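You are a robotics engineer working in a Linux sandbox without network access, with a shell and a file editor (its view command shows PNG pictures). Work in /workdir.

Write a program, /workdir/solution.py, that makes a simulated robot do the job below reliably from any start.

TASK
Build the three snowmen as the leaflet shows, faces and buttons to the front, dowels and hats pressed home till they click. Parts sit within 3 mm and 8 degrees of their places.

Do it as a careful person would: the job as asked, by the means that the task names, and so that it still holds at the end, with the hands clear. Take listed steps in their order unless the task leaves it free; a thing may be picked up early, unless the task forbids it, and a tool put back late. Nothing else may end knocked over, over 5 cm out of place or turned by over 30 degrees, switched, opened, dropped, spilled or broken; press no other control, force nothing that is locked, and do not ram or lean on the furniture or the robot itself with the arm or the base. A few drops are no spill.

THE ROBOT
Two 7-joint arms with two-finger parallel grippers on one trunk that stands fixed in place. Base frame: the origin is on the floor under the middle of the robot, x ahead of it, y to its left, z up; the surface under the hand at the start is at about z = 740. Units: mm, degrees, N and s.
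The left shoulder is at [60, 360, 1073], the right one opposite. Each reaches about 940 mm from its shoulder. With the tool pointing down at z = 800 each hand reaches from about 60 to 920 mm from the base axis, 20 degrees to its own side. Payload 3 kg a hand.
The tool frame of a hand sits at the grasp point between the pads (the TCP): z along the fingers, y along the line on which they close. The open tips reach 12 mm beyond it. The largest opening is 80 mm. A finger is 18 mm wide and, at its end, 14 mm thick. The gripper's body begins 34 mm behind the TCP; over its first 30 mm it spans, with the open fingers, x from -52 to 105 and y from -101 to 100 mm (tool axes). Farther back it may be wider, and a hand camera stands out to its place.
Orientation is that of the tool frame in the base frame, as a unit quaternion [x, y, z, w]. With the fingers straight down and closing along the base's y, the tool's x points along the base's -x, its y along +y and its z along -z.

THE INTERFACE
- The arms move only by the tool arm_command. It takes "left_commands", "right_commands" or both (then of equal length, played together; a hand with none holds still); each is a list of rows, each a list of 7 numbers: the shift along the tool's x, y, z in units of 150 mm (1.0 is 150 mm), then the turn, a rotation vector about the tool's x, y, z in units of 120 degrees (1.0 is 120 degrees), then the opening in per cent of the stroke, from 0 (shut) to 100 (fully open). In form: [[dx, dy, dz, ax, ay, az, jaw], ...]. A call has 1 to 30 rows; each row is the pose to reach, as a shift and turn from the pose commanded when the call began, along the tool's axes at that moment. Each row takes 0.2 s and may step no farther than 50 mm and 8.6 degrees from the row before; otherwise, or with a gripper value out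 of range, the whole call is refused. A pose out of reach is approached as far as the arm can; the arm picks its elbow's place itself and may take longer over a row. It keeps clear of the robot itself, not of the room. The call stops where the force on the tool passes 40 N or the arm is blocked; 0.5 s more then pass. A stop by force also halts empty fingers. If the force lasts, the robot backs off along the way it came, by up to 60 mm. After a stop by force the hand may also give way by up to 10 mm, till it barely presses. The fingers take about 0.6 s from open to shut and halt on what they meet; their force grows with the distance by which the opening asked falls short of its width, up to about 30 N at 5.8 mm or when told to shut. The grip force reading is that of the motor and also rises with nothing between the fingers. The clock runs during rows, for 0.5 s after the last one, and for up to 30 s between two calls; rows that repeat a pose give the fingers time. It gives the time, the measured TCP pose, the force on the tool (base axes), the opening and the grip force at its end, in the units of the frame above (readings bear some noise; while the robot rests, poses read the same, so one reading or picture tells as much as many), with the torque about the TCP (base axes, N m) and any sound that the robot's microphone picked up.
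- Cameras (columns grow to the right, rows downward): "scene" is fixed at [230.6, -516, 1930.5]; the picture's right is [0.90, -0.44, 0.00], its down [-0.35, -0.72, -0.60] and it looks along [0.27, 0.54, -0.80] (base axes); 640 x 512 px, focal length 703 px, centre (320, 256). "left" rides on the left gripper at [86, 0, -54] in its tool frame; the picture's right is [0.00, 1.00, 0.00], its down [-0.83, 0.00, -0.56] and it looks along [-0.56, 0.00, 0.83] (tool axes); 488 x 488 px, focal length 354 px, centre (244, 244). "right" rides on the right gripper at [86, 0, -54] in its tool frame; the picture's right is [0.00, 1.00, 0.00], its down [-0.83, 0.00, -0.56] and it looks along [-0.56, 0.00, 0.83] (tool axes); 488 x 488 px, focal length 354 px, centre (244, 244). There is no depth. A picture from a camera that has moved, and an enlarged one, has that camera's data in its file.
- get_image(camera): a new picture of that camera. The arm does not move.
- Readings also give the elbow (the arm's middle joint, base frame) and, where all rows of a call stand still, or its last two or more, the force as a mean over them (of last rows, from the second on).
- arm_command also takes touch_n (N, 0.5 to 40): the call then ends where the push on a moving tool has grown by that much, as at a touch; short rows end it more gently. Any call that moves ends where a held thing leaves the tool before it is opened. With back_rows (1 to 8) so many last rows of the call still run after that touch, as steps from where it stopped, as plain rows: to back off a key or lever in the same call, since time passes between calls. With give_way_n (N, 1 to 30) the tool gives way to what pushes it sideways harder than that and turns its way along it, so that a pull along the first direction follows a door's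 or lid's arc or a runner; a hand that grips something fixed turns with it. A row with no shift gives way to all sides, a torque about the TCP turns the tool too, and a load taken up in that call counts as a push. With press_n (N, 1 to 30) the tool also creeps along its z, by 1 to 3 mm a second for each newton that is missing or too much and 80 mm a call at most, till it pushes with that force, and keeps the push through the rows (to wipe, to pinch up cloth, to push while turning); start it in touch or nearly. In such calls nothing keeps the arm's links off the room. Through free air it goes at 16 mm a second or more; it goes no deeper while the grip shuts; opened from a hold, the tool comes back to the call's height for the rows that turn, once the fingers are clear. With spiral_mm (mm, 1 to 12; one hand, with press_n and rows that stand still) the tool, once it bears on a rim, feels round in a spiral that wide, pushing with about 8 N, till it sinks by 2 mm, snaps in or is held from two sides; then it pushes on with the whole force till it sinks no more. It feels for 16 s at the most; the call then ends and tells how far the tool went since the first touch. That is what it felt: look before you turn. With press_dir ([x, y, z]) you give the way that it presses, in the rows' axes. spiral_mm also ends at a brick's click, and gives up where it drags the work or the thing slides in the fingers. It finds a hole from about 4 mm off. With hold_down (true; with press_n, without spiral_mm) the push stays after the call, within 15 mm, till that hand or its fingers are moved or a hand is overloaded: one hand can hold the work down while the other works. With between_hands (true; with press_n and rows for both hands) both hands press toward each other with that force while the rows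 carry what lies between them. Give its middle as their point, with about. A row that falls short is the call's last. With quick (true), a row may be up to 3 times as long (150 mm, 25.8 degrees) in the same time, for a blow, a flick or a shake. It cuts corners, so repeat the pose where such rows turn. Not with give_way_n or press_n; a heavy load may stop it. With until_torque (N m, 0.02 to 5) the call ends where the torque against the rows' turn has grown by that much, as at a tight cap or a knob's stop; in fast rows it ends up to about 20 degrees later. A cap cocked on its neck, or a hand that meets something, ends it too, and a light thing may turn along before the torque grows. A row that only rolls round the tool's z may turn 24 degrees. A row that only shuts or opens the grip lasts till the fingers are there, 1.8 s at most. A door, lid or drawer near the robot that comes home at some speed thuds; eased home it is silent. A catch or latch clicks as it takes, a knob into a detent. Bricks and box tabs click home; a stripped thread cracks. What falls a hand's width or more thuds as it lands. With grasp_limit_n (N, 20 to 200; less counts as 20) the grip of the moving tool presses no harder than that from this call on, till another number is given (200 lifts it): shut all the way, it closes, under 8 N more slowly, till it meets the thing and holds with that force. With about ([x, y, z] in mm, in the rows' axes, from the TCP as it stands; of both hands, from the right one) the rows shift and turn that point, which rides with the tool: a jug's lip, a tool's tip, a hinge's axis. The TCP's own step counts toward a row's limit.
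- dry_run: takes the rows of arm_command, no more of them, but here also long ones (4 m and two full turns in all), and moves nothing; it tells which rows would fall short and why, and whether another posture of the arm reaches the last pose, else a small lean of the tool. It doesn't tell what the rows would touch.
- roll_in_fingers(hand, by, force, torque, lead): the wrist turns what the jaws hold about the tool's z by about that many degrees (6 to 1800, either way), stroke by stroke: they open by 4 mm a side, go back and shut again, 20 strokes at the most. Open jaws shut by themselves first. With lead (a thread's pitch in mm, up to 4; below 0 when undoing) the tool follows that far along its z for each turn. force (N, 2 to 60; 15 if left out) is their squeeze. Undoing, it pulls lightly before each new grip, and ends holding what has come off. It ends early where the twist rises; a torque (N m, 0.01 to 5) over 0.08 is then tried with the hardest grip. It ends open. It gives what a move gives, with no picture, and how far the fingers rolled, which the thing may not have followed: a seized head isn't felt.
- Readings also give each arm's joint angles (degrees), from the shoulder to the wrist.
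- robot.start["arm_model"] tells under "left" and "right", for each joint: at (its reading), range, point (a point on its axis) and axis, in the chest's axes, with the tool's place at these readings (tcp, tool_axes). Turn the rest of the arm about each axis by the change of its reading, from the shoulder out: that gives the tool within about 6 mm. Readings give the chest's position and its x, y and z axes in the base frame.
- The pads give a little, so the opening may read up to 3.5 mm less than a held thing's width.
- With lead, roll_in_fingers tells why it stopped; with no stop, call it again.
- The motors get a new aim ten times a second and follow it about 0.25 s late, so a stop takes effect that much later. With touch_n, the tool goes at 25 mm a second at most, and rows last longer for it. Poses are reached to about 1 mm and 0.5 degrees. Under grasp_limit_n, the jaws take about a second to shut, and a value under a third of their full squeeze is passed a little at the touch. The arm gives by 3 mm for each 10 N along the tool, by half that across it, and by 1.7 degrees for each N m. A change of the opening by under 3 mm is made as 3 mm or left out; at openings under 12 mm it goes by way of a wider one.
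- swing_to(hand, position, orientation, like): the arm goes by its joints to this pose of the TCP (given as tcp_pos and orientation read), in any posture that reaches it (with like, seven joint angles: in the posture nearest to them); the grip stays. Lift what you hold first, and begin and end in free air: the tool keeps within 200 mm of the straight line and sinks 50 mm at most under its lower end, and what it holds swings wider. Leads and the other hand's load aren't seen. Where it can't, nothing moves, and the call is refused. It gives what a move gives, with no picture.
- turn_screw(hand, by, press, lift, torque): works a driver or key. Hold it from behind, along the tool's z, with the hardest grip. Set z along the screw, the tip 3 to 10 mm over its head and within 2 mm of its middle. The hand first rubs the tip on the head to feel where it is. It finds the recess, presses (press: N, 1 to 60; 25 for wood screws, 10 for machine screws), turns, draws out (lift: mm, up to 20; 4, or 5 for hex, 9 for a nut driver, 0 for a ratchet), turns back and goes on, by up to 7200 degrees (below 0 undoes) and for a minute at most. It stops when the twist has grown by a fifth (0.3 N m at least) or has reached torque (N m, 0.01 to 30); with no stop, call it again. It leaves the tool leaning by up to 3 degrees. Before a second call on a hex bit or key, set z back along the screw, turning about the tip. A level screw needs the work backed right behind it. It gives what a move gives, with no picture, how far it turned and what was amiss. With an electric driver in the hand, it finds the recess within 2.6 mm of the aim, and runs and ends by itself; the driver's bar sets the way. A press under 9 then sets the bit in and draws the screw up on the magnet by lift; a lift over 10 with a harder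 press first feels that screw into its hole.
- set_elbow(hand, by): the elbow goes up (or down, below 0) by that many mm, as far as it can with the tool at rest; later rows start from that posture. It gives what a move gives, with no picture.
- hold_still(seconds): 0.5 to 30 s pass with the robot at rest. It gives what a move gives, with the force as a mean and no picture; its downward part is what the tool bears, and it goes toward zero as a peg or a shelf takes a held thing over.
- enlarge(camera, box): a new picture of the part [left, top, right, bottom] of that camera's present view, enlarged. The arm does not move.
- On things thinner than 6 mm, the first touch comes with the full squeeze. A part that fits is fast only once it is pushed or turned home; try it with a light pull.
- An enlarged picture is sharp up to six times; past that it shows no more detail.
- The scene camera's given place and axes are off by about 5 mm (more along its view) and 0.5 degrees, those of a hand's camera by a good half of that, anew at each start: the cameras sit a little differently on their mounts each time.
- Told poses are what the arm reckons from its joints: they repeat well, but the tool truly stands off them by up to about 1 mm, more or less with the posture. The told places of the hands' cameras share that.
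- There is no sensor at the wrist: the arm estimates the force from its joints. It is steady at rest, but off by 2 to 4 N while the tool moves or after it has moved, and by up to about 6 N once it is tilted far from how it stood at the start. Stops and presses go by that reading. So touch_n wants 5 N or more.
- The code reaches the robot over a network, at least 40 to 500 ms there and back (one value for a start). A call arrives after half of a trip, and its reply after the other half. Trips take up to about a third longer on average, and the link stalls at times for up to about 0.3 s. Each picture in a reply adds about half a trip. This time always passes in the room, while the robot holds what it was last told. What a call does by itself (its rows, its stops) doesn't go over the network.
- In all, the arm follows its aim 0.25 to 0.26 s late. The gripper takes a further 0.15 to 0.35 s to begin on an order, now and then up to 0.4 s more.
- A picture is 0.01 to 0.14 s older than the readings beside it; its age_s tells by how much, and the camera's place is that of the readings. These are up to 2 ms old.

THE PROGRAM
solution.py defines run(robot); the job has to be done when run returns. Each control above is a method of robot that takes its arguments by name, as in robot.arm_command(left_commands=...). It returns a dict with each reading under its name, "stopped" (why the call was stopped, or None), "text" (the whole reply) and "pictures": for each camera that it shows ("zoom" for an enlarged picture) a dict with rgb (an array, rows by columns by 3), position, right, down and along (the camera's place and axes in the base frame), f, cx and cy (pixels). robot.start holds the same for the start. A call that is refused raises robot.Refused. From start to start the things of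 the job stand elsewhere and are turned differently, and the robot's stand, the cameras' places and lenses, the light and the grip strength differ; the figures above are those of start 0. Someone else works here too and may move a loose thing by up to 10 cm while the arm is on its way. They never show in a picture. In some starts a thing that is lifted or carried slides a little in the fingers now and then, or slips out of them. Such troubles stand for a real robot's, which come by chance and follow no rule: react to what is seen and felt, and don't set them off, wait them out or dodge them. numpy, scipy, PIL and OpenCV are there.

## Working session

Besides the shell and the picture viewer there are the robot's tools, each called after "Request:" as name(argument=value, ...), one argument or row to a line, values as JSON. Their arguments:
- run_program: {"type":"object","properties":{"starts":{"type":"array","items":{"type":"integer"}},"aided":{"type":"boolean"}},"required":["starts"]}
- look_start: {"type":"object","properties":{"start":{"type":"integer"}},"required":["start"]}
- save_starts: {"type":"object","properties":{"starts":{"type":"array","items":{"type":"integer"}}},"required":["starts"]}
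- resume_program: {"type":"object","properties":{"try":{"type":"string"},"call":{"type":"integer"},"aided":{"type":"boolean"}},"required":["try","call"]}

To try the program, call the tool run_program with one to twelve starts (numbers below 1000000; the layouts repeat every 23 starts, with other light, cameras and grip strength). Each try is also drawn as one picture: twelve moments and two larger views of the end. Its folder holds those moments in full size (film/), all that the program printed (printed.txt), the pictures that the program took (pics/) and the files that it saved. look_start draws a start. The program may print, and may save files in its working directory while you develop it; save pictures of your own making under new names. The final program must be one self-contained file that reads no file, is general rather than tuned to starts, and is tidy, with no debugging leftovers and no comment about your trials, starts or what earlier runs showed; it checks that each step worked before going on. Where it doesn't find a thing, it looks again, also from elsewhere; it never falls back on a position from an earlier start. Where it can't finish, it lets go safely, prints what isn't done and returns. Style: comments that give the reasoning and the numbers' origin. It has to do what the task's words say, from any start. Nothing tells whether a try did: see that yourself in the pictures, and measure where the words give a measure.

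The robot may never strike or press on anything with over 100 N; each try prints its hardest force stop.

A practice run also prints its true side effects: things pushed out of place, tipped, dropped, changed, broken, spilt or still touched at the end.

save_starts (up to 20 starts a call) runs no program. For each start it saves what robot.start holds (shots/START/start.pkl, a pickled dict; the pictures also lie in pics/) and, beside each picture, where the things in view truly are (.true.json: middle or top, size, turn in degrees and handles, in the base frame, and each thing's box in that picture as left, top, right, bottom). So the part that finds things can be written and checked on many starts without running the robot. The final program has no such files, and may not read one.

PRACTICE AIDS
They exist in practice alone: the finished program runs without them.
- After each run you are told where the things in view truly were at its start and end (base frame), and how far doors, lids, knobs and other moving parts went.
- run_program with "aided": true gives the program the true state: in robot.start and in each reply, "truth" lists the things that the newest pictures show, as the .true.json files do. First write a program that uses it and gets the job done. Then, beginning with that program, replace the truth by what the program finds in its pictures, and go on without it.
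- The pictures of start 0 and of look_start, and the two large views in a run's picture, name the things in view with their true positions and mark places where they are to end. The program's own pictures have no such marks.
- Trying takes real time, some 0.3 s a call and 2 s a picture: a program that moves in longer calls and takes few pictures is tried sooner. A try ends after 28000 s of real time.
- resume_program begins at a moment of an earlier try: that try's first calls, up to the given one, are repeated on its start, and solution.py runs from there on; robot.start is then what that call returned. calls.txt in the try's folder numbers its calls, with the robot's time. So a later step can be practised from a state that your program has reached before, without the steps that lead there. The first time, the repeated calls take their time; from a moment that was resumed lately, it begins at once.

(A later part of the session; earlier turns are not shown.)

```bash
cd /workdir && cat src/h_job.py; cat exp/dev.py exp/one.py
```

```text
# ---------------------------------------------------------------- the job

# Places (from the base) over which pictures are taken: first the usual ones, then the rest of the table.
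SURVEY = {'left': [(-70, 330), (170, 340), (90, 60)], 'right': [(70, -290)]}
SEARCH = [(-240, 380), (-240, 100), (-240, -170), (-200, -420), (0, 440), (290, 220), (40, -120), (230, -370)]
PARK = {'left': (400, 480, 1050), 'right': (480, -300, 1050)}     # before each shoulder, out of the other arm's way
ALL_ROUND = np.arange(0, 360, 15)


class Job:
    def __init__(self, robot):
        self.robot, self.bench = robot, Bench()
        self.arms = left, right = Arm(robot, 'left', self.bench), Arm(robot, 'right', self.bench)
        left.other, right.other = right, left
        self.focus = np.zeros(3)        # where the part in question was last known to be

    # ---- arms

    def park(self, arm):
        place = np.array([PARK[arm.side]], float)
        if np.linalg.norm(arm.p - place) > 10:
            (q,), (cost,) = arm.postures(place, hand_axes([180], [0]))
            if np.isinf(cost):
                raise Trouble(f'the {arm.side} arm cannot park')
            arm.swing(q)

    def arms_for(self, point):
        """The arms, the better one for that place first. Both reach the base and what lies just right of it."""
        return self.arms if self.bench.local(point)[1] > -140 else self.arms[::-1]

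    def face(self, point, azimuths, elevations, distances, arms=None, size=10.0, skip=(), toll=None):
        """Brings a camera to look at the point from one of these sides, with a free view of `size` mm round it."""
        bench = self.bench
        for arm in arms or self.arms_for(point):
            self.park(arm.other)
            p, R = arm.camera_poses(point, *grid(azimuths, elevations, distances))
            sight = p + R @ CAMERA_PLACE - point
            runs = np.arange(size + 8, 150, 12)
            cone = np.concatenate([point + unit(sight)[:, None] * runs[:, None],
                                   np.broadcast_to(size * (1 - runs / 220)[:, None], (len(p), len(runs), 1))], axis=2)
            hidden = -np.minimum(bench.room(cone, OBSTACLES), between(cone, bench.balls(skip)))
            cost = np.maximum(hidden, 0) / 2 + (toll(unit(sight)) if toll else 0)
            cost[~arm.reaches(p, R) | (bench.hand_room(p, R, WIDEST) < 14)] = np.inf
            best = np.argsort(cost)[:min(100, np.isfinite(cost).sum())]
            q, seconds = arm.postures(p[best], R[best])
            if np.isfinite(seconds).any():
                arm.swing(q[(cost[best] + seconds).argmin()])
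                return arm
        raise Trouble('no place for the camera')

    # ---- getting to know the bench

    def locate_base(self):
        """The rings in a start picture; where the arms hide them, both hands step to the right till they show."""
        pictures = self.robot.start['pictures']
        for _ in range(3):
            for view in [arm.seen(pictures[arm.side]) for arm in self.arms] + [View(pictures['scene'])]:
                found = find_base(view)
                if found:
                    self.bench.origin, self.bench.axes = found
                    return
            for arm in self.arms[::-1]:
                arm.line(arm.p - 130 * Y)
            pictures = {name: self.robot.get_image(camera=name)['pictures'][name] for name in pictures}
        raise Trouble('the base is not to be seen')

    def calibrate(self, arm):
        """Pictures of the rings from above, from both sides and from near by show how the camera is mounted."""
        views, spread = [], np.array([-20, 0, 20])
        for azimuth, elevation, distance in (0, 82, 380), (90, 60, 270), (0, 56, 200), (-90, 60, 270), (0, 40, 300), (0, 75, 230):
            middle = self.bench.point(0, 0, BASE_TOP)
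            try:
                self.face(middle, azimuth + spread, elevation + spread / 4, [distance], [arm],
                          toll=lambda sight: angle(-sight, direction(azimuth, -elevation)) / 8)
            except Trouble:
                continue
            views.append(arm.view(middle, 115 if views else 170))
            if len(views) == 1:
                self.bench.origin, self.bench.axes = find_base(views[0]) or (self.bench.origin, self.bench.axes)
            result = len(views) >= 4 and calibrate(views, self.bench)
            if result:
                arm.mount, self.bench.origin, self.bench.axes = result
                return
        raise Trouble(f'the {arm.side} camera does not see the rings well enough')

    def survey(self, spot, distance=370):
        point = self.bench.point(*spot, TABLE_TOP + 10)
        arm = self.face(point, ALL_ROUND[::2], (66, 76, 86), [distance], toll=lambda sight: 12 * (1 - sight[:, 2]))
        observe(self.bench, arm.view())

    # ---- finding a part

    def candidates(self, shape, tolerance):
        """The part itself, or else the unnamed ones of its sort and about its size, the likeliest first."""
        things = [thing for thing in self.bench.things if thing.named and thing.shape is shape]
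        if things or shape.kind in ('dowel', 'scarf'):
            return things
        things = [thing for thing in self.bench.things if not thing.named and thing.shape.is_bead == shape.is_bead
                  and abs(thing.shape.radius - shape.radius) <= (tolerance if shape.is_bead else np.inf)]
        return sorted(things, key=lambda thing: (thing.examined, thing.moves, abs(thing.shape.radius - shape.radius)))

    def find(self, shape):
        """The part, seen from near by; or a bead that may be it, but has to be moved before it can be read."""
        spots = [spot for side in SURVEY.values() for spot in side] + SEARCH
        spots.sort(key=lambda spot: np.linalg.norm(self.bench.local(self.focus)[:2] - spot))
        spots = [tuple(self.bench.local(self.focus)[:2])] + spots
        for looks in range(45):
            things = self.candidates(shape, 2.1 if looks < 4 or spots else 20)
            if things and things[0].examined:
                self.focus = things[0].p
                return things[0]
            try:
                if things:
                    self.examine(things[0])
                elif spots:
                    self.survey(spots.pop(0), 320)
                else:
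                    break
            except Trouble as trouble:
                print(f'While looking for the {shape.name}: {trouble}')
        return None

    def examine(self, thing):
        thing.examined, self.focus = True, thing.p
        if thing.shape.is_bead:
            self.examine_bead(thing)
        elif thing.pixel > 0.7 or not thing.named:
            # It is looked for anew, as a far picture may have mistaken it.
            arm = self.face(thing.p, ALL_ROUND, (42, 52), (170, 210), size=thing.shape.radius, skip=[thing])
            self.bench.things.remove(thing)
            observe(self.bench, arm.view())
            for seen in self.bench.things:
                if seen.shape.kind == thing.shape.kind and np.linalg.norm(seen.p - thing.p) < 30:
                    seen.examined, seen.moves = True, thing.moves

    def examine_bead(self, thing):
        """Walks the camera round a bead till its hole and its spots have shown what it is and how it lies."""
        bench, views = self.bench, []
        thing.oriented = False

        def toll(sight):
            """Toward the face if there is a hint of it, and away from the sides seen already."""
            novelty = np.min([85 + 0 * sight[:, 0]] + [angle(sight, view.eye - thing.p) for view in views], axis=0)
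            if thing.hint is None:
                return -novelty / 5 + 4 * sight[:, 2]
            return -np.minimum(novelty, 25) / 2 + angle(sight, thing.hint + 0.5 * Z) / 5

        while len(views) < 5 and not thing.oriented:
            arm = self.face(thing.p, ALL_ROUND, (30, 42, 60), (165, 220), size=thing.shape.radius, skip=[thing], toll=toll)
            views.append(arm.view(thing.p, thing.shape.radius + 18))
            views[-1].hide(bench.balls([thing]))
            thing.hint, thing.pixel = None, 0.4
            unnamed = [shape for shape in BEAD_SHAPES
                       if not any(other.named and other.shape is shape for other in bench.things)]
            if read_bead(bench, views, thing, unnamed) < 0.4:
                bench.things.remove(thing)
                observe(bench, arm.view())
                return

    # ---- carrying a part

    def grasp(self, arm, thing, plan):
        bench, R, rise = self.bench, plan.pick.R, plan.pick.rise * Z
        arm.swing(plan.pick.posture)
        observe(bench, arm.view())
        if thing not in bench.things:
            raise Trouble('it is no longer where it was')
        p = thing.p - R @ plan.hold.p
        if bench.hand_room(p[None], R[None], plan.gap)[0] < -0.8:
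            raise Trouble('something is in the way of the fingers')
        arm.line(p + rise, R, jaw=plan.gap)
        arm.line(p, R, touch_n=8)
        landed = np.linalg.norm(arm.p - p) < 3
        if landed:
            # The full 30 N squash a scarf by a third; 7 mm of squeeze make about 12 N.
            arm.grip(plan.width - 7 if thing.shape.is_soft else 0)
        # The pads give, so the opening reads up to 3.5 mm less than a hard part's width.
        if not landed or not (-6.2 if thing.shape.is_soft else -5) < arm.width - plan.width < 3:
            thing.examined, thing.pixel = False, np.inf
            arm.grip(plan.gap)
            arm.line(p + rise, R, jaw=WIDEST)
            raise Trouble('the fingers did not close on it' if landed else 'the hand met something')
        # The fingers have drawn it to their middle.
        offset = (thing.p - arm.p) @ arm.R
        offset[1] = plan.hold.p[1]
        arm.held, arm.hold = thing, (offset, arm.R.T @ thing.R if thing.shape.is_bead else plan.hold.R)
        arm.gripped, arm.pick = arm.width, plan.pick._replace(p=p)

    def lift(self, arm, rise):
        """Guarded, since a part that sticks on its dowel would take the light base with it."""
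        arm.line(arm.aim[0] + rise * Z, **({'touch_n': 9} if rise > HOVER else {}))
        if arm.has_lost() or arm.aim[0][2] > arm.p[2] + 5 or self.engaged(arm.held):
            raise Trouble('it did not come up with the hand')

    def approach(self, arm, destination, gap):
        """Carries the part to over its destination, by the hold it really has."""
        choice = destination(arm, arm.held, Holds(arm.hold[0][None], arm.hold[1][None], 0), gap).best()
        if np.isinf(choice.cost):
            raise Trouble('it cannot be put there as it is held')
        arm.swing(choice.posture)
        if arm.has_lost():
            raise Trouble('it has slipped out')
        return choice

    def gauge_hold(self, arm, view, may_have_slid=True):
        """Measures how the part sits in the fingers, where it may have slid or turned."""
        thing = arm.held
        shape = thing.shape
        view.hide(self.bench.balls([thing]))

        def fitted(play, shift=np.zeros(3), tilt=0):
            return fit(shape.pieces, thing.p + arm.R @ shift, turn(arm.R[:, 1], tilt) @ thing.R, [view], 4.0,
                       (play, min(play, 1.2), play), arm.R, tilt_slack=0.01 if shape.is_bead else 4)

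        # One picture shows distance badly, so the hold is trusted unless a slid one fits clearly better.
        best = fitted(0.6 if may_have_slid else 0.2)
        if may_have_slid:
            starts = [(np.zeros(3), 0)] if best.support > 0.6 else product(
                [(x, 0, z) for x in (-7, 0, 7) for z in (-7, 0, 7)], [0] if shape.is_bead else (-12, -6, 0, 6, 12))
            slid = max((fitted(5.0, *start) for start in starts), key=lambda result: result.support)
            best = slid if slid.support > best.support + 0.08 else best
        if best.support < 0.3:
            raise Trouble('it is not to be seen in the fingers')
        R = best.R
        if shape.is_bead:
            axis, clear = find_hole([view], best.p, shape.radius, R[:, 2], 16)
            # The grasp itself is truer than this measure, unless the bead has turned by some degrees.
            if clear > 0.5 and angle(axis, R[:, 2]) > 3:
                R = align(R[:, 2], axis) @ R
        thing.p, thing.R = best.p, R
        arm.hold = (thing.p - arm.p) @ arm.R, arm.R.T @ R

    def move_part(self, arm, p, R, **options):
        """Moves the hand straight so that the part it holds comes to that pose."""
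        tool = R @ arm.hold[1].T
        return arm.line(p - tool @ arm.hold[0], tool, **options)

    def release(self, arm, gap, rise):
        thing, arm.held = arm.held, None
        arm.line(arm.p, jaw=gap)        # aiming where it is takes the push off before the fingers open
        arm.line(arm.aim[0] + rise * Z, jaw=WIDEST)
        return thing

    def set_down(self, arm, gap):
        thing = arm.held
        choice = self.approach(arm, on_the_table, gap)
        p, R = thing.p - choice.rise * Z, thing.R
        try:
            self.gauge_hold(arm, arm.view())
        except Trouble:
            pass                        # the touch finds the table all the same
        p[2] = self.bench.ground(p) + thing.shape.stand(R)
        self.move_part(arm, p - 0.7 * Z, R, touch_n=7)
        thing.p, self.focus = np.append(thing.p[:2], p[2]), p
        self.release(arm, gap, choice.rise)
        thing.hint = thing.R[:, 0] if thing.oriented else None
        thing.examined, thing.pixel, thing.moves = False, np.inf, thing.moves + 1

    # ---- building

    def sight_guide(self, arm):
        """Measures the part in the fingers and what it goes onto in one picture, so that the camera's errors cancel.

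        Returns the mouth of the socket or the tip of the dowel, and the direction of the way in.
        """
        bench, thing = self.bench, arm.held
        colour = thing.shape.colour
        view = arm.view()
        self.gauge_hold(arm, view)
        if thing.shape.kind == 'dowel':
            R = align(thing.R[:, 2], Z) @ thing.R
            self.move_part(arm, bench.socket(colour) + (10 - thing.shape.low) * Z, R)
            view = arm.view(bench.socket(colour) + 5 * Z, 24)
            self.gauge_hold(arm, view, may_have_slid=False)
            view.hide(bench.balls())
            ring = find_socket(view, colour, bench.socket(colour))
            if ring.support < 0.4:
                raise Trouble('its socket is not to be seen')
            return ring.p, Z
        dowel = next(other for other in bench.things if other.built and other.shape is SHAPES['dowel', colour])
        view.hide(bench.balls([dowel]))
        tip = dowel.shape.pieces[1:]
        result = fit(tip, dowel.p, dowel.R, [view], 4.0, (0.4, 0.4, 0.5), tilt_slack=2, pivot=dowel.shape.low)
        if result.support < 0.35:
            raise Trouble('its dowel is not to be seen')
        dowel.p, dowel.R = result.p, result.R
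        return dowel.p + dowel.shape.high * dowel.R[:, 2], dowel.R[:, 2]

    def engaged(self, thing):
        """Whether a part is on its dowel, or a dowel in its socket."""
        shape, seat = thing.shape, self.bench.seat(thing.shape)[0]
        mouth = BASE_TOP if shape.kind == 'dowel' else BASE_TOP - SOCKET_DEPTH + DOWEL_LENGTH[shape.colour]
        return np.linalg.norm((thing.p - seat)[:2]) < 7 and seat[2] - 5 < thing.p[2] < mouth - shape.low - 2

    def enter(self, arm, gap):
        """Brings the held part onto its dowel, or the dowel into its socket. Returns the direction it came from."""
        thing = arm.held
        shape, (seat, front) = thing.shape, self.bench.seat(thing.shape)
        for _ in range(3):
            choice = self.approach(arm, on_its_seat, gap)
            mouth, axis = self.sight_guide(arm)
            R = align(Z, axis) @ front if shape.is_bead else align(thing.R[:, 2], axis) @ thing.R
            entry = mouth - shape.low * axis
            self.move_part(arm, entry + max(thing.p[2] - entry[2], 5) * axis, R)
            self.move_part(arm, entry - 6 * axis, R, pace=2, touch_n=7)
            if arm.has_lost():
                raise Trouble('it has slipped out')
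            if self.engaged(thing):
                return axis
            # It stands on the rim: up again, and a new look.
            self.move_part(arm, entry + (seat[2] + choice.rise - entry[2]) * Z, R)
        raise Trouble('it does not go in')

    def settle(self, arm, axis, gap):
        """Takes an engaged part down to its seat and lets go. Returns whether it was heard to click."""
        thing = arm.held
        shape, (seat, front) = thing.shape, self.bench.seat(thing.shape)
        R = arm.aim[1] @ arm.hold[1]
        aim = arm.aim[0] + arm.aim[1] @ arm.hold[0]
        home, R = aim - axis * (aim[2] - seat[2]) / axis[2], align(Z, axis) @ front if shape.is_bead else R
        # The arm yields 0.6 mm for each newton, so a press has to aim well beyond the seat. The second
        # one goes so far that the palm takes over if a dowel slides in the fingers.
        pushes = [(20, 20), (45 if shape.kind == 'dowel' else 25, 30)] if shape.clicks else [(1.5, 8), (6, 16)]
        for beyond, force in pushes:
            reply = self.move_part(arm, home - beyond * axis, R, pace=2 if shape.clicks else 5, touch_n=force)
            clicked = 'snap' in reply['text']
            if clicked or not shape.clicks and thing.p[2] < seat[2] + 2 or arm.has_lost():
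                break
        self.release(arm, gap, rise_from(self.bench, shape, seat) + max(0, home[2] - thing.p[2]))
        thing.p, thing.R, self.focus = home, R, seat
        return clicked

    def inspect(self, thing, arms):
        """Looks from the front whether a part is on its snowman, and how it sits. Returns what is amiss, if anything."""
        bench, shape = self.bench, thing.shape
        seat, front = bench.seat(shape)
        stack = [thing] + [other for other in bench.things if other.built and other.shape.colour == shape.colour]
        # From some 40 degrees above, the beads stand against the board and not against the white leaflet.
        arm = self.face(thing.p, (-20, 0, 20), (25, 35, 45), (170, 220, 280), arms, shape.radius, stack,
                        toll=lambda sight: angle(sight, front[:, 0] + 0.8 * Z) / 6)
        view = arm.view(thing.p + 5 * Z, shape.radius + 24)
        view.hide(bench.balls(stack))
        result = max((fit(shape.pieces, thing.p + up * Z, thing.R, [view], 4.0, (0.7, 0.7, 8), pivot=shape.low,
                          tilt_slack=3 if shape.kind == 'dowel' else 0.01) for up in (0, 7, 14)),
                     key=lambda result: result.support)
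        seen = result.support > 0.35 and view.match(shape.pieces, result.p, result.R)[1] > 0.5
        if seen:
            thing.p, thing.R = result.p, result.R
        thing.named = thing.oriented = thing.examined = True
        turned = 0.0
        if shape.is_bead:
            score, _, thing.R = read_marks([centred(view, thing)], thing, [shape], (Z, -Z))[0]
            thing.oriented = thing.examined = score > 0.15 * len(shape.marks) + 0.2
            turned = np.linalg.norm(turn_between(thing.R, front)) if thing.oriented else 180
            seen |= thing.oriented
        if not seen:
            bench.things.remove(thing)
            return 'it is not on its snowman'
        # Well within what the task allows, to leave room for the error of this measure.
        if thing.p[2] - seat[2] > 2.2 or turned > 4.5:
            return f'it sits {thing.p[2] - seat[2]:.1f} mm high and {turned:.0f} degrees turned'
        return None

    def advance(self, thing):
        """One grasp: the part goes to its seat, or to the table to be taken better."""
        for arm in self.arms_for(thing.p):
            self.park(arm.other)
            plan = plan_move(arm, thing)
            if plan:
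                break
        else:
            thing.examined, thing.pixel, thing.moves = False, np.inf, thing.moves + 1
            raise Trouble('no grasp is free')
        # What is on its dowel already and only sits high or a little turned is put right where it is.
        turned = np.linalg.norm(turn_between(thing.R, self.bench.seat(thing.shape)[1])) if thing.shape.is_bead else 0
        in_place = self.engaged(thing) and thing.oriented and turned < 40
        self.grasp(arm, thing, plan)
        if not in_place:
            self.lift(arm, plan.pick.rise)
            if plan.destination is on_the_table:
                return self.set_down(arm, plan.gap)
        clicked = self.settle(arm, thing.R[:, 2] if in_place else self.enter(arm, plan.gap), plan.gap)
        amiss = None if clicked else self.inspect(thing, [arm, arm.other])
        # What should click and hasn't gets a second press, even if it looks to be home.
        if amiss or thing.shape.clicks and not clicked and not in_place:
            raise Trouble(amiss or 'it has not clicked')
        thing.built = True

    def put_back(self, arm, gap):
        """Takes the part back the way it came."""
        arm.swing(arm.pick.posture)
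        arm.line(arm.pick.p, arm.pick.R, touch_n=7)
        self.release(arm, gap, arm.pick.rise)

    def empty_hand(self, arm):
        """After a trouble: notes it if the part has slipped out, and else sets it down."""
        thing, gap = arm.held, arm.gripped + 12
        for way_out in self.set_down, self.put_back, None:
            arm.read(self.robot.hold_still(seconds=1))
            thing.examined, thing.pixel, self.focus = False, np.inf, thing.p
            if arm.has_lost() or self.engaged(thing) or not way_out:
                if not arm.has_lost():
                    arm.line(arm.p - (arm.p[2] - TABLE_TOP) * Z, touch_n=7)
                self.bench.things.remove(self.release(arm, gap, HOVER))
                return
            try:
                return way_out(arm, gap)
            except Trouble as trouble:
                print(f'While setting down the {thing.shape.name}: {trouble}')

    def build(self, shape):
        """Returns whether the part has come to its seat."""
        troubled = False
        for _ in range(12):
            try:
                if troubled and not any(thing.named and thing.shape is shape for thing in self.bench.things):
                    # A part that has gone missing may have dropped onto its dowel.
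                    thing = Thing(shape, *self.bench.seat(shape))
                    self.bench.things.append(thing)
                    thing.built = not self.inspect(thing, self.arms) and not shape.clicks
                thing, troubled = self.find(shape), False
                if not thing:
                    print(f'The {shape.name} is not to be found.')
                    return False
                if not thing.built:
                    self.advance(thing)
                if thing.built:
                    return True
            except Trouble as trouble:
                print(f'The {shape.name}: {trouble}')
                troubled = True
                for arm in self.arms:
                    if arm.held:
                        self.empty_hand(arm)
        return False

    def work(self, to_do):
        self.locate_base()
        for arm in self.arms:
            self.calibrate(arm)
            for spot in SURVEY[arm.side]:
                self.survey(spot)
        for shape in list(to_do):
            # Nothing goes onto a snowman that lacks a lower part.
            if next(other for other in to_do if other.colour == shape.colour) is shape and self.build(shape):
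                to_do.remove(shape)
        for arm in self.arms:
            self.park(arm)


def run(robot):
    to_do = list(SHAPES.values())
    try:
        Job(robot).work(to_do)
    except Trouble as trouble:
        print(f'Stopped: {trouble}')
    print('Not done: ' + ', '.join(shape.name for shape in to_do) if to_do else 'All three snowmen are built.')

# ---- development wrapper
import pickle, traceback, time
np.set_printoptions(suppress=True,precision=1,linewidth=200)
LOG=[];LIMIT=[1300,7]
class Spy:
    def __init__(s,r): s.r=r; s.start=r.start; s.Refused=r.Refused; s.t=0; s.truth={}; s.note(r.start)
    def note(s,r):
        for t in r.get('truth') or []: s.truth[t['name']]=t
    def __getattr__(s,n):
        def f(**k):
            if s.t>LIMIT[0] or sum('TROUBLE' in l for l in DEV)>LIMIT[1]: raise RuntimeError('dev limit')
            try: r=getattr(s.r,n)(**k)
            except s.Refused as e:
                LOG.append((n,k,str(e))); note('   call',len(LOG),'REFUSED',e); raise
            s.t=r.get('t',s.t); s.note(r)
            LOG.append((n,k,dict(r,pictures={c:{a:b for a,b in p.items() if a!='rgb'} for c,p in (r.get('pictures') or {}).items()})))
            ex=[l for l in r['text'].split('\n') if l.startswith('heard')]
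            if r.get('stopped') or ex: note('   call',len(LOG),n,'stopped:',(r.get('stopped') or '')[:60],ex)
            return r
        return f
DEV=[]
def note(*a):
    s=' '.join(str(x) for x in a); DEV.append(s)
def wrap(cls,name,after=None):
    old=getattr(cls,name)
    def new(self,*a,**k):
        n0=len(LOG)
        try: r=old(self,*a,**k)
        except Trouble as e:
            note(f'[{n0}-{len(LOG)}] t{self.robot.t:.0f}',name,'TROUBLE',e); raise
        note(f'[{n0}-{len(LOG)}] t{self.robot.t:.0f}',name,after(self,r,*a,**k) if after else ''); return r
    setattr(cls,name,new)
def lean(R): return [int(round(x)) for x in(np.degrees(np.arctan2(R[1,0],R[0,0])),np.degrees(np.arctan2(R[2,0],-R[2,2])),90-angle(R[2],Y))]
def desc(j,t):
    s=f"{t.shape.name}{'' if t.named else '?'}{'' if t.oriented else '~'} {t.p} tilt {angle(t.R[:,2],Z):.1f} yaw {(np.degrees(np.arctan2(t.R[1,0],t.R[0,0]))+270)%360-180:.1f}"
    for n,x in j.robot.truth.items():
        w=n.split()
        if w[0]==t.shape.colour and t.shape.kind in w: s+=f" | T {x['centre']} {x['tilt']} {x['yaw']}"
    return s
wrap(Job,'calibrate',lambda j,r,a:f'{a.mount.round(2).tolist()} {j.bench.origin} {j.bench.axes[1,0]*57.3:.2f} white {a.white}')
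wrap(Job,'survey',lambda j,r,*a:'; '.join(f"{t.shape.name}{j.bench.local(t.p).round().astype(int).tolist()}" for t in j.bench.things if not t.built))
wrap(Job,'examine',lambda j,r,t:desc(j,t)+('' if t in j.bench.things else ' removed'))
wrap(Job,'grasp',lambda j,r,a,t,p:f'{t.shape.name} {a.side} {p.destination.__name__} cost {p.cost:.0f} {lean(p.pick.R)} hold {a.hold[0]} w {a.width}/{p.width}')
wrap(Job,'gauge_hold',lambda j,r,a,*x,**k:f'hold {a.hold[0]} axis {a.hold[1][:,2].round(3).tolist()} w {a.width} tool {lean(a.R)}')
wrap(Job,'sight_guide',lambda j,r,a:f'{r[0]} {r[1].round(3).tolist()}')
wrap(Job,'set_down',lambda j,r,a,g:'')
wrap(Job,'release',lambda j,r,*a:desc(j,r))
wrap(Job,'enter');wrap(Job,'lift');wrap(Job,'settle',lambda j,r,*a:f'clicked {r}')
wrap(Job,'inspect',lambda j,r,t,a:desc(j,t)+f' high {t.p[2]-j.bench.seat(t.shape)[0][2]:.1f} {r}')
wrap(Job,'approach',lambda j,r,*a:f'cost {r.cost:.1f}')
_run=run
def run(robot):
    try: _run(Spy(robot))
    except Exception: print(traceback.format_exc()[-300:])
    finally:
        pickle.dump((dict(robot.start,pictures={c:{a:b for a,b in p.items() if a!='rgb'} for c,p in robot.start['pictures'].items()}),LOG),open('log.pkl','wb')); open('dev.txt','w').write('\n'.join(DEV)+'\n')
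_work=Job.work
def work(self,to_do):
    y=self.robot.start['left_tcp_pos'][1]
    colour={454:'red',409:'green',253:'blue',349:'red',316:'green',360:'blue'}.get(int(y),'red')
    to_do[:]=[s for s in to_do if s.colour==colour]
    _work(self,to_do)
Job.work=work
LIMIT[:]=[600,8]
```

```bash
cd /workdir && sed -n 268,320p src/e_find.py; cat tmp/ed.py tmp/lib.py tmp/dv.sh tmp/pv.py tmp/calls.py; ls runs tmp exp
```

```text
        axis = unit(np.maximum(total - 0.9 * total.max(), 1e-9) @ axes)
    return axis, scores[:, total.argmax()].max()


def read_marks(views, thing, shapes, axes):
    """Which of these beads, on which of these axes and how turned, puts its spots where the pictures have them.

    Returns (score, shape, orientation) for each bead and axis, the best first. A spot where it should be
    counts for up to one, and one that is missing or too many counts one against.
    """
    readings, p = [], thing.p
    for shape, axis in product(shapes, axes):
        R = align(Z, axis) @ turn(Z, np.arange(0, 360, 0.5))
        readings.append([np.zeros(len(R)), shape, R])
    for view in views:
        seen = {material: patches_on(view, thing, material, 13 if material == 'orange' else 2)
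                for material in COLOURS + ('black', 'orange')}
        plain = {colour: len(spots_on(view, thing, colour, 0.45)) for colour in COLOURS}
        for score, shape, R in readings:
            unexplained = sum(plain.values())
            for material, place in shape.marks:
                points = p + R @ place
                facing = np.sum(unit(points - p) * unit(view.eye - points), axis=1)
                weight = np.clip((facing + 0.3 * (material == 'orange') - 0.15) / 0.3, 0, 1) * view.shows(points)
                apart = cdist(view.project(points), seen[material]).min(axis=1, initial=1e4) * view.pixel(p)
                # A spot is found to about a millimetre, or to 4 degrees round a large bead.
                near = 1 / (1 + (apart / max(1.8, 0.1 * shape.radius)) ** 2)
                score += weight * (2 * near - 1)
                unexplained = unexplained - (material == shape.colour) * (weight > 0) * (apart < 4) * (plain[shape.colour] > 0)
            score -= np.maximum(unexplained, 0)
    return sorted(((score.max(), shape, R[score.argmax()]) for score, shape, R in readings), key=lambda entry: -entry[0])


def centred(view, thing):
    """The view, shifted so that the bead is just where it is believed to be; two postures differ by a millimetre."""
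    slack_axes = align(Z, view.eye - thing.p)
    result = fit(thing.shape.pieces, thing.p, thing.R, [view], 3.0, (3, 3, 0.01), slack_axes, swell_slack=0.5)
    view = copy(view)
    view.eye = view.eye + (thing.p - result.p) * (result.support > 0.4)
    return view


def read_bead(bench, views, thing, shapes):
    """Places, names and orients a bead from close pictures, as far as they allow. Returns the outline's support."""
    if thing.named:
        thing.p, _, support, _ = refit(bench, thing, views)
    else:
        support, shape, p = size_up(bench, views, thing.p, thing.shape.radius, 4)
        thing.shape, thing.p = (shape, p) if shape else (thing.shape, thing.p)
    shifted = [centred(view, thing) for view in views]
    axis, clear = find_hole(shifted, thing.p, thing.shape.radius)
    if support < 0.4 or clear < 0.3:
        return support
def sub(path,a,b):
    path='/workdir/src/'+path
    s=open(path).read(); assert s.count(a)==1,(path,s.count(a),a); open(path,'w').write(s.replace(a,b))
def cut(path,a,b,new):
    path='/workdir/src/'+path
    s=open(path).read(); i=s.index(a); j=s.index(b,i) if b else len(s); open(path,'w').write(s[:i]+new+s[j:])
import pickle,json,sys,time,glob
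for _f in sorted(glob.glob('/workdir/src/*.py')): exec(compile(open(_f).read(),_f,'exec'))
from PIL import Image
np.set_printoptions(suppress=True,precision=2,linewidth=200)
def overlay(view,items,rgb=None):
    im=np.clip(view.rgb if rgb is None else rgb,0,255).astype(np.uint8).copy()
    for pieces,p,R in items:
        for m,P,N in view.outline(pieces,p,R):
            for u in view.project(P): cv2.circle(im,tuple(np.rint(u*8).astype(int)),7,(255,0,255),-1,cv2.LINE_AA,3)
    return im
def montage(ims,n,path='/workdir/tmp/g.png',size=None):
    if size: ims=[cv2.resize(i,(size,size),interpolation=cv2.INTER_AREA) for i in ims]
    ims=list(ims)+[ims[0]*0]*(-len(ims)%n)
    Image.fromarray(np.vstack([np.hstack(ims[i:i+n]) for i in range(0,len(ims),n)])).save(path)
def truth(s):
    T={}
    for c in ['scene','left','right']:
        for t in json.load(open(f'/workdir/shots/{s}/pics/000_{c}.true.json'))['things']: T[t['name']]=t
    return T
def start(s): return pickle.load(open(f'/workdir/shots/{s}/start.pkl','rb'))
def logview(l,mount=np.zeros(6),white=np.full(3,185.)):
    h=l['cam'];r=l['read'];p=np.array(r[h+'_tcp_pos']);R=Rotation.from_quat(r[h+'_orientation']).as_matrix()
    v=View(dict(l,position=p+R@CAMERA_PLACE),mount,white)
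    for box in fingers(r[h+'_grip_width']):
        v.paint(v.robot,p+(box.middle+(box.grid()-box.middle)*(1+1.2/box.half))@R.T,1)
    v.hide(np.zeros((0,4)));v.tool=p,R
    return v
exec(open('/workdir/tmp/rp.py').read())
import re
class Run:
    """Views of a logged run, with the mounts that it had found."""
    def __init__(s,run):
        s.d,s.S,s.L=load(run);s.start=s.S;s.bench=b=Bench();s.arms={h:Arm(s,h,b) for h in('left','right')}
        s.arms['left'].other,s.arms['right'].other=s.arms['right'],s.arms['left']
        for h,l in zip(('left','right'),[l for l in open(s.d+'/dev.txt') if ' calibrate [' in l]):
            m=re.search(r'calibrate (\[.*?\]) \[(.*?)\] (\S+)',l);s.arms[h].mount=np.array(eval(m[1]));b.origin=np.array(m[2].split(),float);b.axes=turn(Z,float(m[3]))
    def view(s,i):
        r=next((r for n,k,r in s.L[:i][::-1] if not isinstance(r,str) and 'left_tcp_pos' in r),s.S)
        for a in s.arms.values(): a.read(r)
        s.arm=s.arms[s.L[i-1][1]['camera']]
        return s.arm.seen(pic(s.d,s.L,i))
    def truth(s,i):
        T={}
        for n,k,r in s.L[:i]:
            if not isinstance(r,str):
                for t in r.get('truth') or []: T[t['name']]=t
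        return T
#!/bin/bash
# dv.sh run pattern-from [n]
grep -v survey /workdir/runs/$1/dev.txt | awk -v p="$2" 'f||$0~p{f=1;print}' | grep -v "lift $\|approach cost\| enter $\|set_down $\|survey\|clicked False" | sed 's/arm_command stopped: stopped in//; s/the force on the tool change.\?//; s/  */ /g' | cut -c1-175 | head -${3:-60}
# pv.py run:call[:crop x,y,half] ... -> montage of raw pictures
exec(open('/workdir/tmp/lib.py').read())
ims=[];runs={}
for a in sys.argv[2:]:
    w=a.split(':');r=runs.setdefault(w[0],None) or Run(w[0]);runs[w[0]]=r;i=int(w[1])
    while r.L[i-1][0] not in('get_image','enlarge'): i-=1
    im=pic(r.d,r.L,i)['rgb']
    if len(w)>2: x,y,h=map(int,w[2].split(','));im=im[max(y-h,0):y+h,max(x-h,0):x+h]
    im=cv2.resize(im,(400,400),interpolation=cv2.INTER_CUBIC);cv2.putText(im,f'{w[0][-4:]}:{i}',(4,14),0,.5,(255,255,0));ims.append(im)
montage(ims,int(sys.argv[1]))
import pickle,sys,numpy as np
S,L=pickle.load(open(f'/workdir/runs/{sys.argv[1]}/log.pkl','rb'))
for i in range(int(sys.argv[2]),int(sys.argv[3])+1):
    n,k,r=L[i-1]
    if isinstance(r,str): print(i,n,'REFUSED',r);continue
    h='left' if 'left_commands' in k or k.get('hand')=='left' or k.get('camera')=='left' else 'right'
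    if n in('get_image','enlarge'): print(i,n,k.get('box',''));continue
    rows=k.get(h+'_commands')
    ex=[l[:150] for l in r['text'].split('\n') if l and not l.startswith(('left_','right_','chest','t:'))]
    print(i,n,h[0],'t',r['t'],(len(rows),(np.array(rows[-1])*[150,150,150,120,120,120,.8]).round(1).tolist()) if rows else '',k.get('touch_n',''),'p',r[h+'_tcp_pos'],'F',r[h+'_force'],'w',r[h+'_grip_width'],ex)
exp:
dev.py
e1.py
e2.py
e3.py
e4.py
lib0.py
lib1.py
lib2.py
one.py

runs:
003_start3
004_start3
005_start3
006_start1
006_start22
007_start0
008_start0
009_start0
010_start0
011_start0
011_start10
011_start5
012_start0
012_start18
012_start2
012_start3
012_start4
012_start9

tmp:
cal.py
calls.py
col.py
dv.sh
e1.py
ed.py
g.png
g2.png
grid.py
lib.py
m0.png
m12.png
m16.png
m20.png
m4.png
m8.png
meas.py
meas2.py
meas3.py
mont.py
o1.txt
o2.txt
p1.txt
p2.txt
pv.py
rp.py
t1.py
t10.py
t11.py
t12.py
t13.py
t14.py
t15.py
t16.py
t17.py
t18.py
t19.py
t2.py
t20.py
t21.py
t22.py
t23.py
t24.py
t3.py
t4.py
t5.py
t6.py
t7.py
t8.py
t9.py
```

```bash
cd /workdir && for s in 0 2 3; do echo == $s; tmp/dv.sh 012_start$s "scarf" 45; done
```

```text
== 0
[89-91] t166 examine red scarf [745.1 177.5 760. ] tilt 0.0 yaw 90.0 | T [745.0, 176.0, 760.0] 0 -90.0 removed
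[91-94] t173 grasp TROUBLE it is no longer where it was
[94-94] t173 examine red scarf [746.6 178.1 773.4] tilt 144.2 yaw 156.6 | T [745.0, 176.0, 760.0] 0 -90.0
[96-99] t184 examine red scarf [746.6 178.1 773.4] tilt 144.2 yaw 156.6 | T [745.0, 176.0, 760.0] 0 -90.0 removed
[99-105] t196 grasp red scarf left on_its_seat cost 11 [49, 42, 0] hold [-5.5 0. 8.6] w 30.6/36.0
[108-108] t199 gauge_hold hold [-5.4 -0.1 8.8] axis [0.664, 0.004, -0.748] w 29.9 tool [75, 42, 0]
[107-108] t199 sight_guide [599.9 261. 909.9] [-0.002, -0.003, 1.0]
[111-113] t209 release red scarf [599.9 261.1 861.9] tilt 0.4 yaw -15.4 | T [600.0, 260.0, 863.0] 0 -67.0
[113-116] t213 inspect red scarf [599.9 261.5 862.6] tilt 0.2 yaw -15.6 | T [600.0, 260.0, 863.0] 0 -67.0 high -0.4 None
[116-121] t223 examine red head [631.6 398.8 765. ] tilt 0.0 yaw 162.0 | T [634.0, 403.0, 765.0] 0 162.0
[121-126] t233 grasp red head left on_its_seat cost 4 [52, 0, 0] hold [0.1 0. 2.8] w 34.6/36.0
[130-130] t239 gauge_hold hold [0.2 0.3 2.8] axis [-0.004, 0.003, -1.0] w 34.6 tool [160, 0, 0]
[129-130] t239 sight_guide [599.7 261.8 909.9] [-0.004, 0.003, 1.0]
[133-135] t248 release red head [599.7 262.1 882. ] tilt 0.4 yaw -90.2 | T [595.0, 261.0, 883.0] 0 -96.0
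[135-137] t250 inspect red head [599.4 262. 883.4] tilt 0.0 yaw -96.0 | T [595.0, 261.0, 883.0] 0 -96.0 high 0.4 it sits 0.4 mm high and 6 degrees turned
[137-142] t261 grasp red head left on_its_seat cost 2 [-166, 0, 0] hold [-0.2 0. 2.9] w 34.6/36.0
[143-145] t265 release red head [599.6 261.8 883.6] tilt 0.0 yaw -90.2 | T [595.0, 261.0, 883.0] 0 -87.0
[145-147] t266 inspect red head [599.1 262.3 883.4] tilt 0.0 yaw -86.5 | T [595.0, 261.0, 883.0] 0 -87.0 high 0.4 None
[147-150] t271 examine red hat? [ 615.4 -183. 767.5] tilt 0.0 yaw 90.0 | T [615.0, -184.0, 762.0] 0 -90.0 removed
[150-155] t282 grasp red hat right on_its_seat cost 5 [-166, 12, 0] hold [0.2 0. 3.1] w 25.0/24.0
[159-159] t289 gauge_hold hold [0.8 0.1 3. ] axis [0.259, -0.01, -0.966] w 25.0 tool [15, 12, 0]
[158-159] t289 sight_guide [601. 259.6 909.9] [0.004, -0.012, 1.0]
 call 162 row 12 (right hand): ['heard: snap']
[162-164] t302 release red hat [601.5 259.9 917.1] tilt 0.7 yaw -75.2 | T [601.0, 260.0, 913.0] 0 92.0
[161-164] t302 settle clicked True
== 2
[95-97] t192 examine green scarf [743. 107.3 760. ] tilt 0.0 yaw 90.0 | T [745.0, 106.0, 760.0] 0 -90.0 removed
[97-102] t205 grasp green scarf left on_its_seat cost 9 [-101, 30, 0] hold [-5.2 0. 9.4] w 26.4/31.6
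[105-105] t209 gauge_hold hold [-5.6 0.1 9.1] axis [0.465, 0.009, -0.885] w 26.4 tool [-135, 30, 0]
[104-105] t209 sight_guide [597. 173.8 892. ] [-0.01, 0.018, 1.0]
 call 108 row 4 (left hand): []
[109-111] t223 release green scarf [597.4 173.2 846.2] tilt 1.4 yaw 135.5 | T [597.0, 173.0, 850.0] 0 -133.0
[111-113] t225 inspect green scarf [597.4 173.3 849.2] tilt 1.1 yaw 135.4 | T [597.0, 173.0, 850.0] 0 -133.0 high -0.4 None
[113-121] t242 examine red ball [752.7 327.8 773.9] tilt 0.0 yaw 128.0 | T [752.0, 328.0, 774.0] 0 127.0
[121-124] t248 examine blue belly [638.6 458.3 763.3] tilt 0.0 yaw -26.0 | T [639.0, 459.0, 764.0] 0 -26.0
[124-127] t252 examine green head [776. 591.2 762.9] tilt 0.0 yaw -90.0 | T [770.0, 592.0, 763.0] 0 -90.0
[127-133] t265 grasp green head left on_its_seat cost 3 [-170, 0, 0] hold [0. 0. 5.8] w 30.0/31.0
[136-136] t268 gauge_hold hold [ 3.7 -0.7 2.7] axis [0.002, 0.0, -1.0] w 30.0 tool [-170, 0, 0]
[135-136] t268 sight_guide [596.2 173.3 892. ] [-0.016, 0.014, 1.0]
 call 139 row 7 (left hand): []
[140-142] t282 release green head [597.6 173. 868.5] tilt 1.6 yaw -89.8 | T [595.0, 175.0, 868.0] 1 -92.0
[142-144] t284 inspect green head [596.4 174. 871.1] tilt 0.0 yaw -92.0 | T [595.0, 175.0, 868.0] 1 -92.0 high 3.7 it sits 3.7 mm high and 2 degrees turned
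[144-149] t296 grasp green head left on_its_seat cost 1 [-162, 0, 0] hold [-0.2 0. 3.3] w 30.0/31.0
 call 150 row 2 (left hand): []
 call 151 row 2 (left hand): []
[151-153] t302 release green head [599.3 173. 869.5] tilt 0.2 yaw -90.7 | T [595.0, 173.0, 868.0] 0 -88.0
[153-155] t304 inspect green head [598.2 173.5 869.2] tilt 0.0 yaw -88.0 | T [595.0, 173.0, 868.0] 0 -88.0 high 1.7 None
[155-158] t310 examine red hat? [ 595.2 -167.7 767.5] tilt 0.0 yaw 90.0 | T [597.0, -168.0, 762.0] 0 179.0 removed
[158-160] t314 examine blue hat? [596.6 -40.2 754.9] tilt 180.0 yaw 90.0 | T [612.0, -94.0, 759.0] 0 101.0 removed
[160-165] t327 grasp green hat right on_its_seat cost 3 [-121, 0, 0] hold [0.2 0. 6.2] w 21.4/21.8
[169-169] t332 gauge_hold hold [ 0.1 -0.9 5.7] axis [-0.011, 0.047, -0.999] w 21.4 tool [-60, 0, 0]
[168-169] t332 sight_guide [600.1 175. 891.9] [0.012, 0.027, 1.0]
 call 172 row 11 (right hand): ['heard: snap']
[172-174] t347 release green hat [601.9 175.7 898.8] tilt 1.2 yaw -149.8 | T [602.0, 175.0, 894.0] 2 -29.0
[171-174] t347 settle clicked True
== 3
[83-83] t184 examine blue scarf [744.3 196.3 760. ] tilt 0.0 yaw 90.0 | T [745.0, 196.0, 760.0] 0 -90.0
[83-88] t198 grasp blue scarf left on_its_seat cost 5 [-101, 12, 0] hold [-0. 0. 8.4] w 22.4/28.0
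[91-91] t201 gauge_hold hold [ 0.1 -0. 8.7] axis [0.187, 0.005, -0.982] w 22.4 tool [-135, 12, 0]
[90-91] t201 sight_guide [598.5 37.8 875. ] [-0.007, 0.0, 1.0]
 call 94 row 3 (left hand): []
 call 95 row 4 (left hand): []
[95-97] t216 release blue scarf [598.8 37.4 871.4] tilt 0.4 yaw 135.4 | T [600.0, 36.0, 837.0] 0 -121.0
[97-99] t218 inspect blue scarf [598.6 37. 837. ] tilt 0.4 yaw 135.2 | T [600.0, 36.0, 837.0] 0 -121.0 high -0.2 None
[99-101] t221 examine blue head [536.6 340.8 761.1] tilt 0.0 yaw -108.0 | T [532.0, 343.0, 761.0] 0 -109.0
[101-106] t234 grasp blue head left on_its_seat cost 4 [-178, 0, 0] hold [-0.4 0. 5.5] w 26.1/27.0
[109-109] t238 gauge_hold hold [ 3.8 -0.6 1.5] axis [-0.0, 0.002, -1.0] w 26.1 tool [-160, 0, 0]
[108-109] t238 sight_guide [599.5 35.3 875. ] [-0.0, -0.021, 1.0]
 call 111 row 28 (left hand): []
[114-114] t249 gauge_hold hold [ 3.7 -0.5 1.4] axis [-0.0, 0.002, -1.0] w 26.1 tool [-160, 0, 0]
[113-114] t249 sight_guide [599.1 34.2 874.9] [-0.003, -0.03, 1.0]
 call 117 row 6 (left hand): []
[118-120] t264 release blue head [601. 33.5 855. ] tilt 1.6 yaw -89.7 | T [597.0, 36.0, 854.0] 2 -86.0
[120-122] t266 inspect blue head~ [599. 36.1 856.7] tilt 0.0 yaw -86.0 | T [597.0, 36.0, 854.0] 2 -86.0 high 3.5 it sits 3.5 mm high and 180 degrees turned
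[122-124] t268 examine blue head [596.4 38.4 857.1] tilt 0.0 yaw -86.5 | T [597.0, 36.0, 854.0] 2 -86.0
[124-126] t272 grasp TROUBLE it is no longer where it was
[126-128] t276 inspect blue head~ [600. 36.3 855.8] tilt 0.0 yaw -86.0 | T [597.0, 36.0, 854.0] 2 -86.0 high 2.6 it sits 2.6 mm high and 180 degrees turned
[128-130] t278 examine blue head [596.4 38.2 856.3] tilt 0.0 yaw -86.5 | T [597.0, 36.0, 854.0] 2 -86.0
[130-132] t283 grasp TROUBLE it is no longer where it was
[132-134] t286 inspect blue head~ [600. 36.2 855.8] tilt 0.0 yaw -86.0 | T [597.0, 36.0, 854.0] 2 -86.0 high 2.6 it sits 2.6 mm high and 180 degrees turned
[134-136] t289 examine blue head [597.3 37.8 856.4] tilt 0.0 yaw -86.5 | T [597.0, 36.0, 854.0] 2 -86.0
[136-138] t293 grasp TROUBLE it is no longer where it was
[138-140] t297 inspect blue head~ [599.9 36.3 856. ] tilt 0.0 yaw -85.5 | T [597.0, 36.0, 854.0] 2 -86.0 high 2.7 it sits 2.7 mm high and 180 degrees turned
[140-142] t300 examine blue head [598. 38.7 856.2] tilt 0.0 yaw -86.5 | T [597.0, 36.0, 854.0] 2 -86.0
[142-144] t304 grasp TROUBLE it is no longer where it was
[144-146] t308 inspect blue head~ [600. 36.4 856. ] tilt 0.0 yaw -86.0 | T [597.0, 36.0, 854.0] 2 -86.0 high 2.8 it sits 2.8 mm high and 180 degrees turned
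[146-148] t310 examine blue head [596.9 38. 856.4] tilt 0.0 yaw -86.5 | T [597.0, 36.0, 854.0] 2 -86.0
[148-150] t315 grasp TROUBLE it is no longer where it was
[150-152] t318 inspect blue head~ [599.9 36.2 855.3] tilt 0.0 yaw -85.5 | T [597.0, 36.0, 854.0] 2 -86.0 high 2.1 it sits 2.1 mm high and 180 degrees turned
[152-154] t321 examine blue head [597.4 38. 856. ] tilt 0.0 yaw -86.5 | T [597.0, 36.0, 854.0] 2 -86.0
[154-156] t325 grasp TROUBLE it is no longer where it was
[156-158] t329 inspect blue head~ [599.9 36.4 855.7] tilt 0.0 yaw -86.0 | T [597.0, 36.0, 854.0] 2 -86.0 high 2.5 it sits 2.5 mm high and 180 degrees turned
[158-160] t332 examine blue head [597. 38.2 856.2] tilt 0.0 yaw -86.5 | T [597.0, 36.0, 854.0] 2 -86.0
[160-162] t336 grasp TROUBLE it is no longer where it was
[162-164] t339 inspect blue head~ [600. 36.2 856.1] tilt 0.0 yaw -86.0 | T [597.0, 36.0, 854.0] 2 -86.0 high 2.9 it sits 2.9 mm high and 180 degrees turned
[164-166] t341 examine blue head [596.8 37.8 856.6] tilt 0.0 yaw -86.5 | T [597.0, 36.0, 854.0] 2 -86.0
[166-168] t345 grasp TROUBLE it is no longer where it was
[168-170] t349 inspect blue head~ [599.9 36.5 856.1] tilt 0.0 yaw -86.0 | T [597.0, 36.0, 854.0] 2 -86.0 high 2.9 it sits 2.9 mm high and 180 degrees turned
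[170-172] t351 examine blue head [596.9 37.5 856.6] tilt 0.0 yaw -86.5 | T [597.0, 36.0, 854.0] 2 -86.0
[172-174] t356 grasp TROUBLE it is no longer where it was
```

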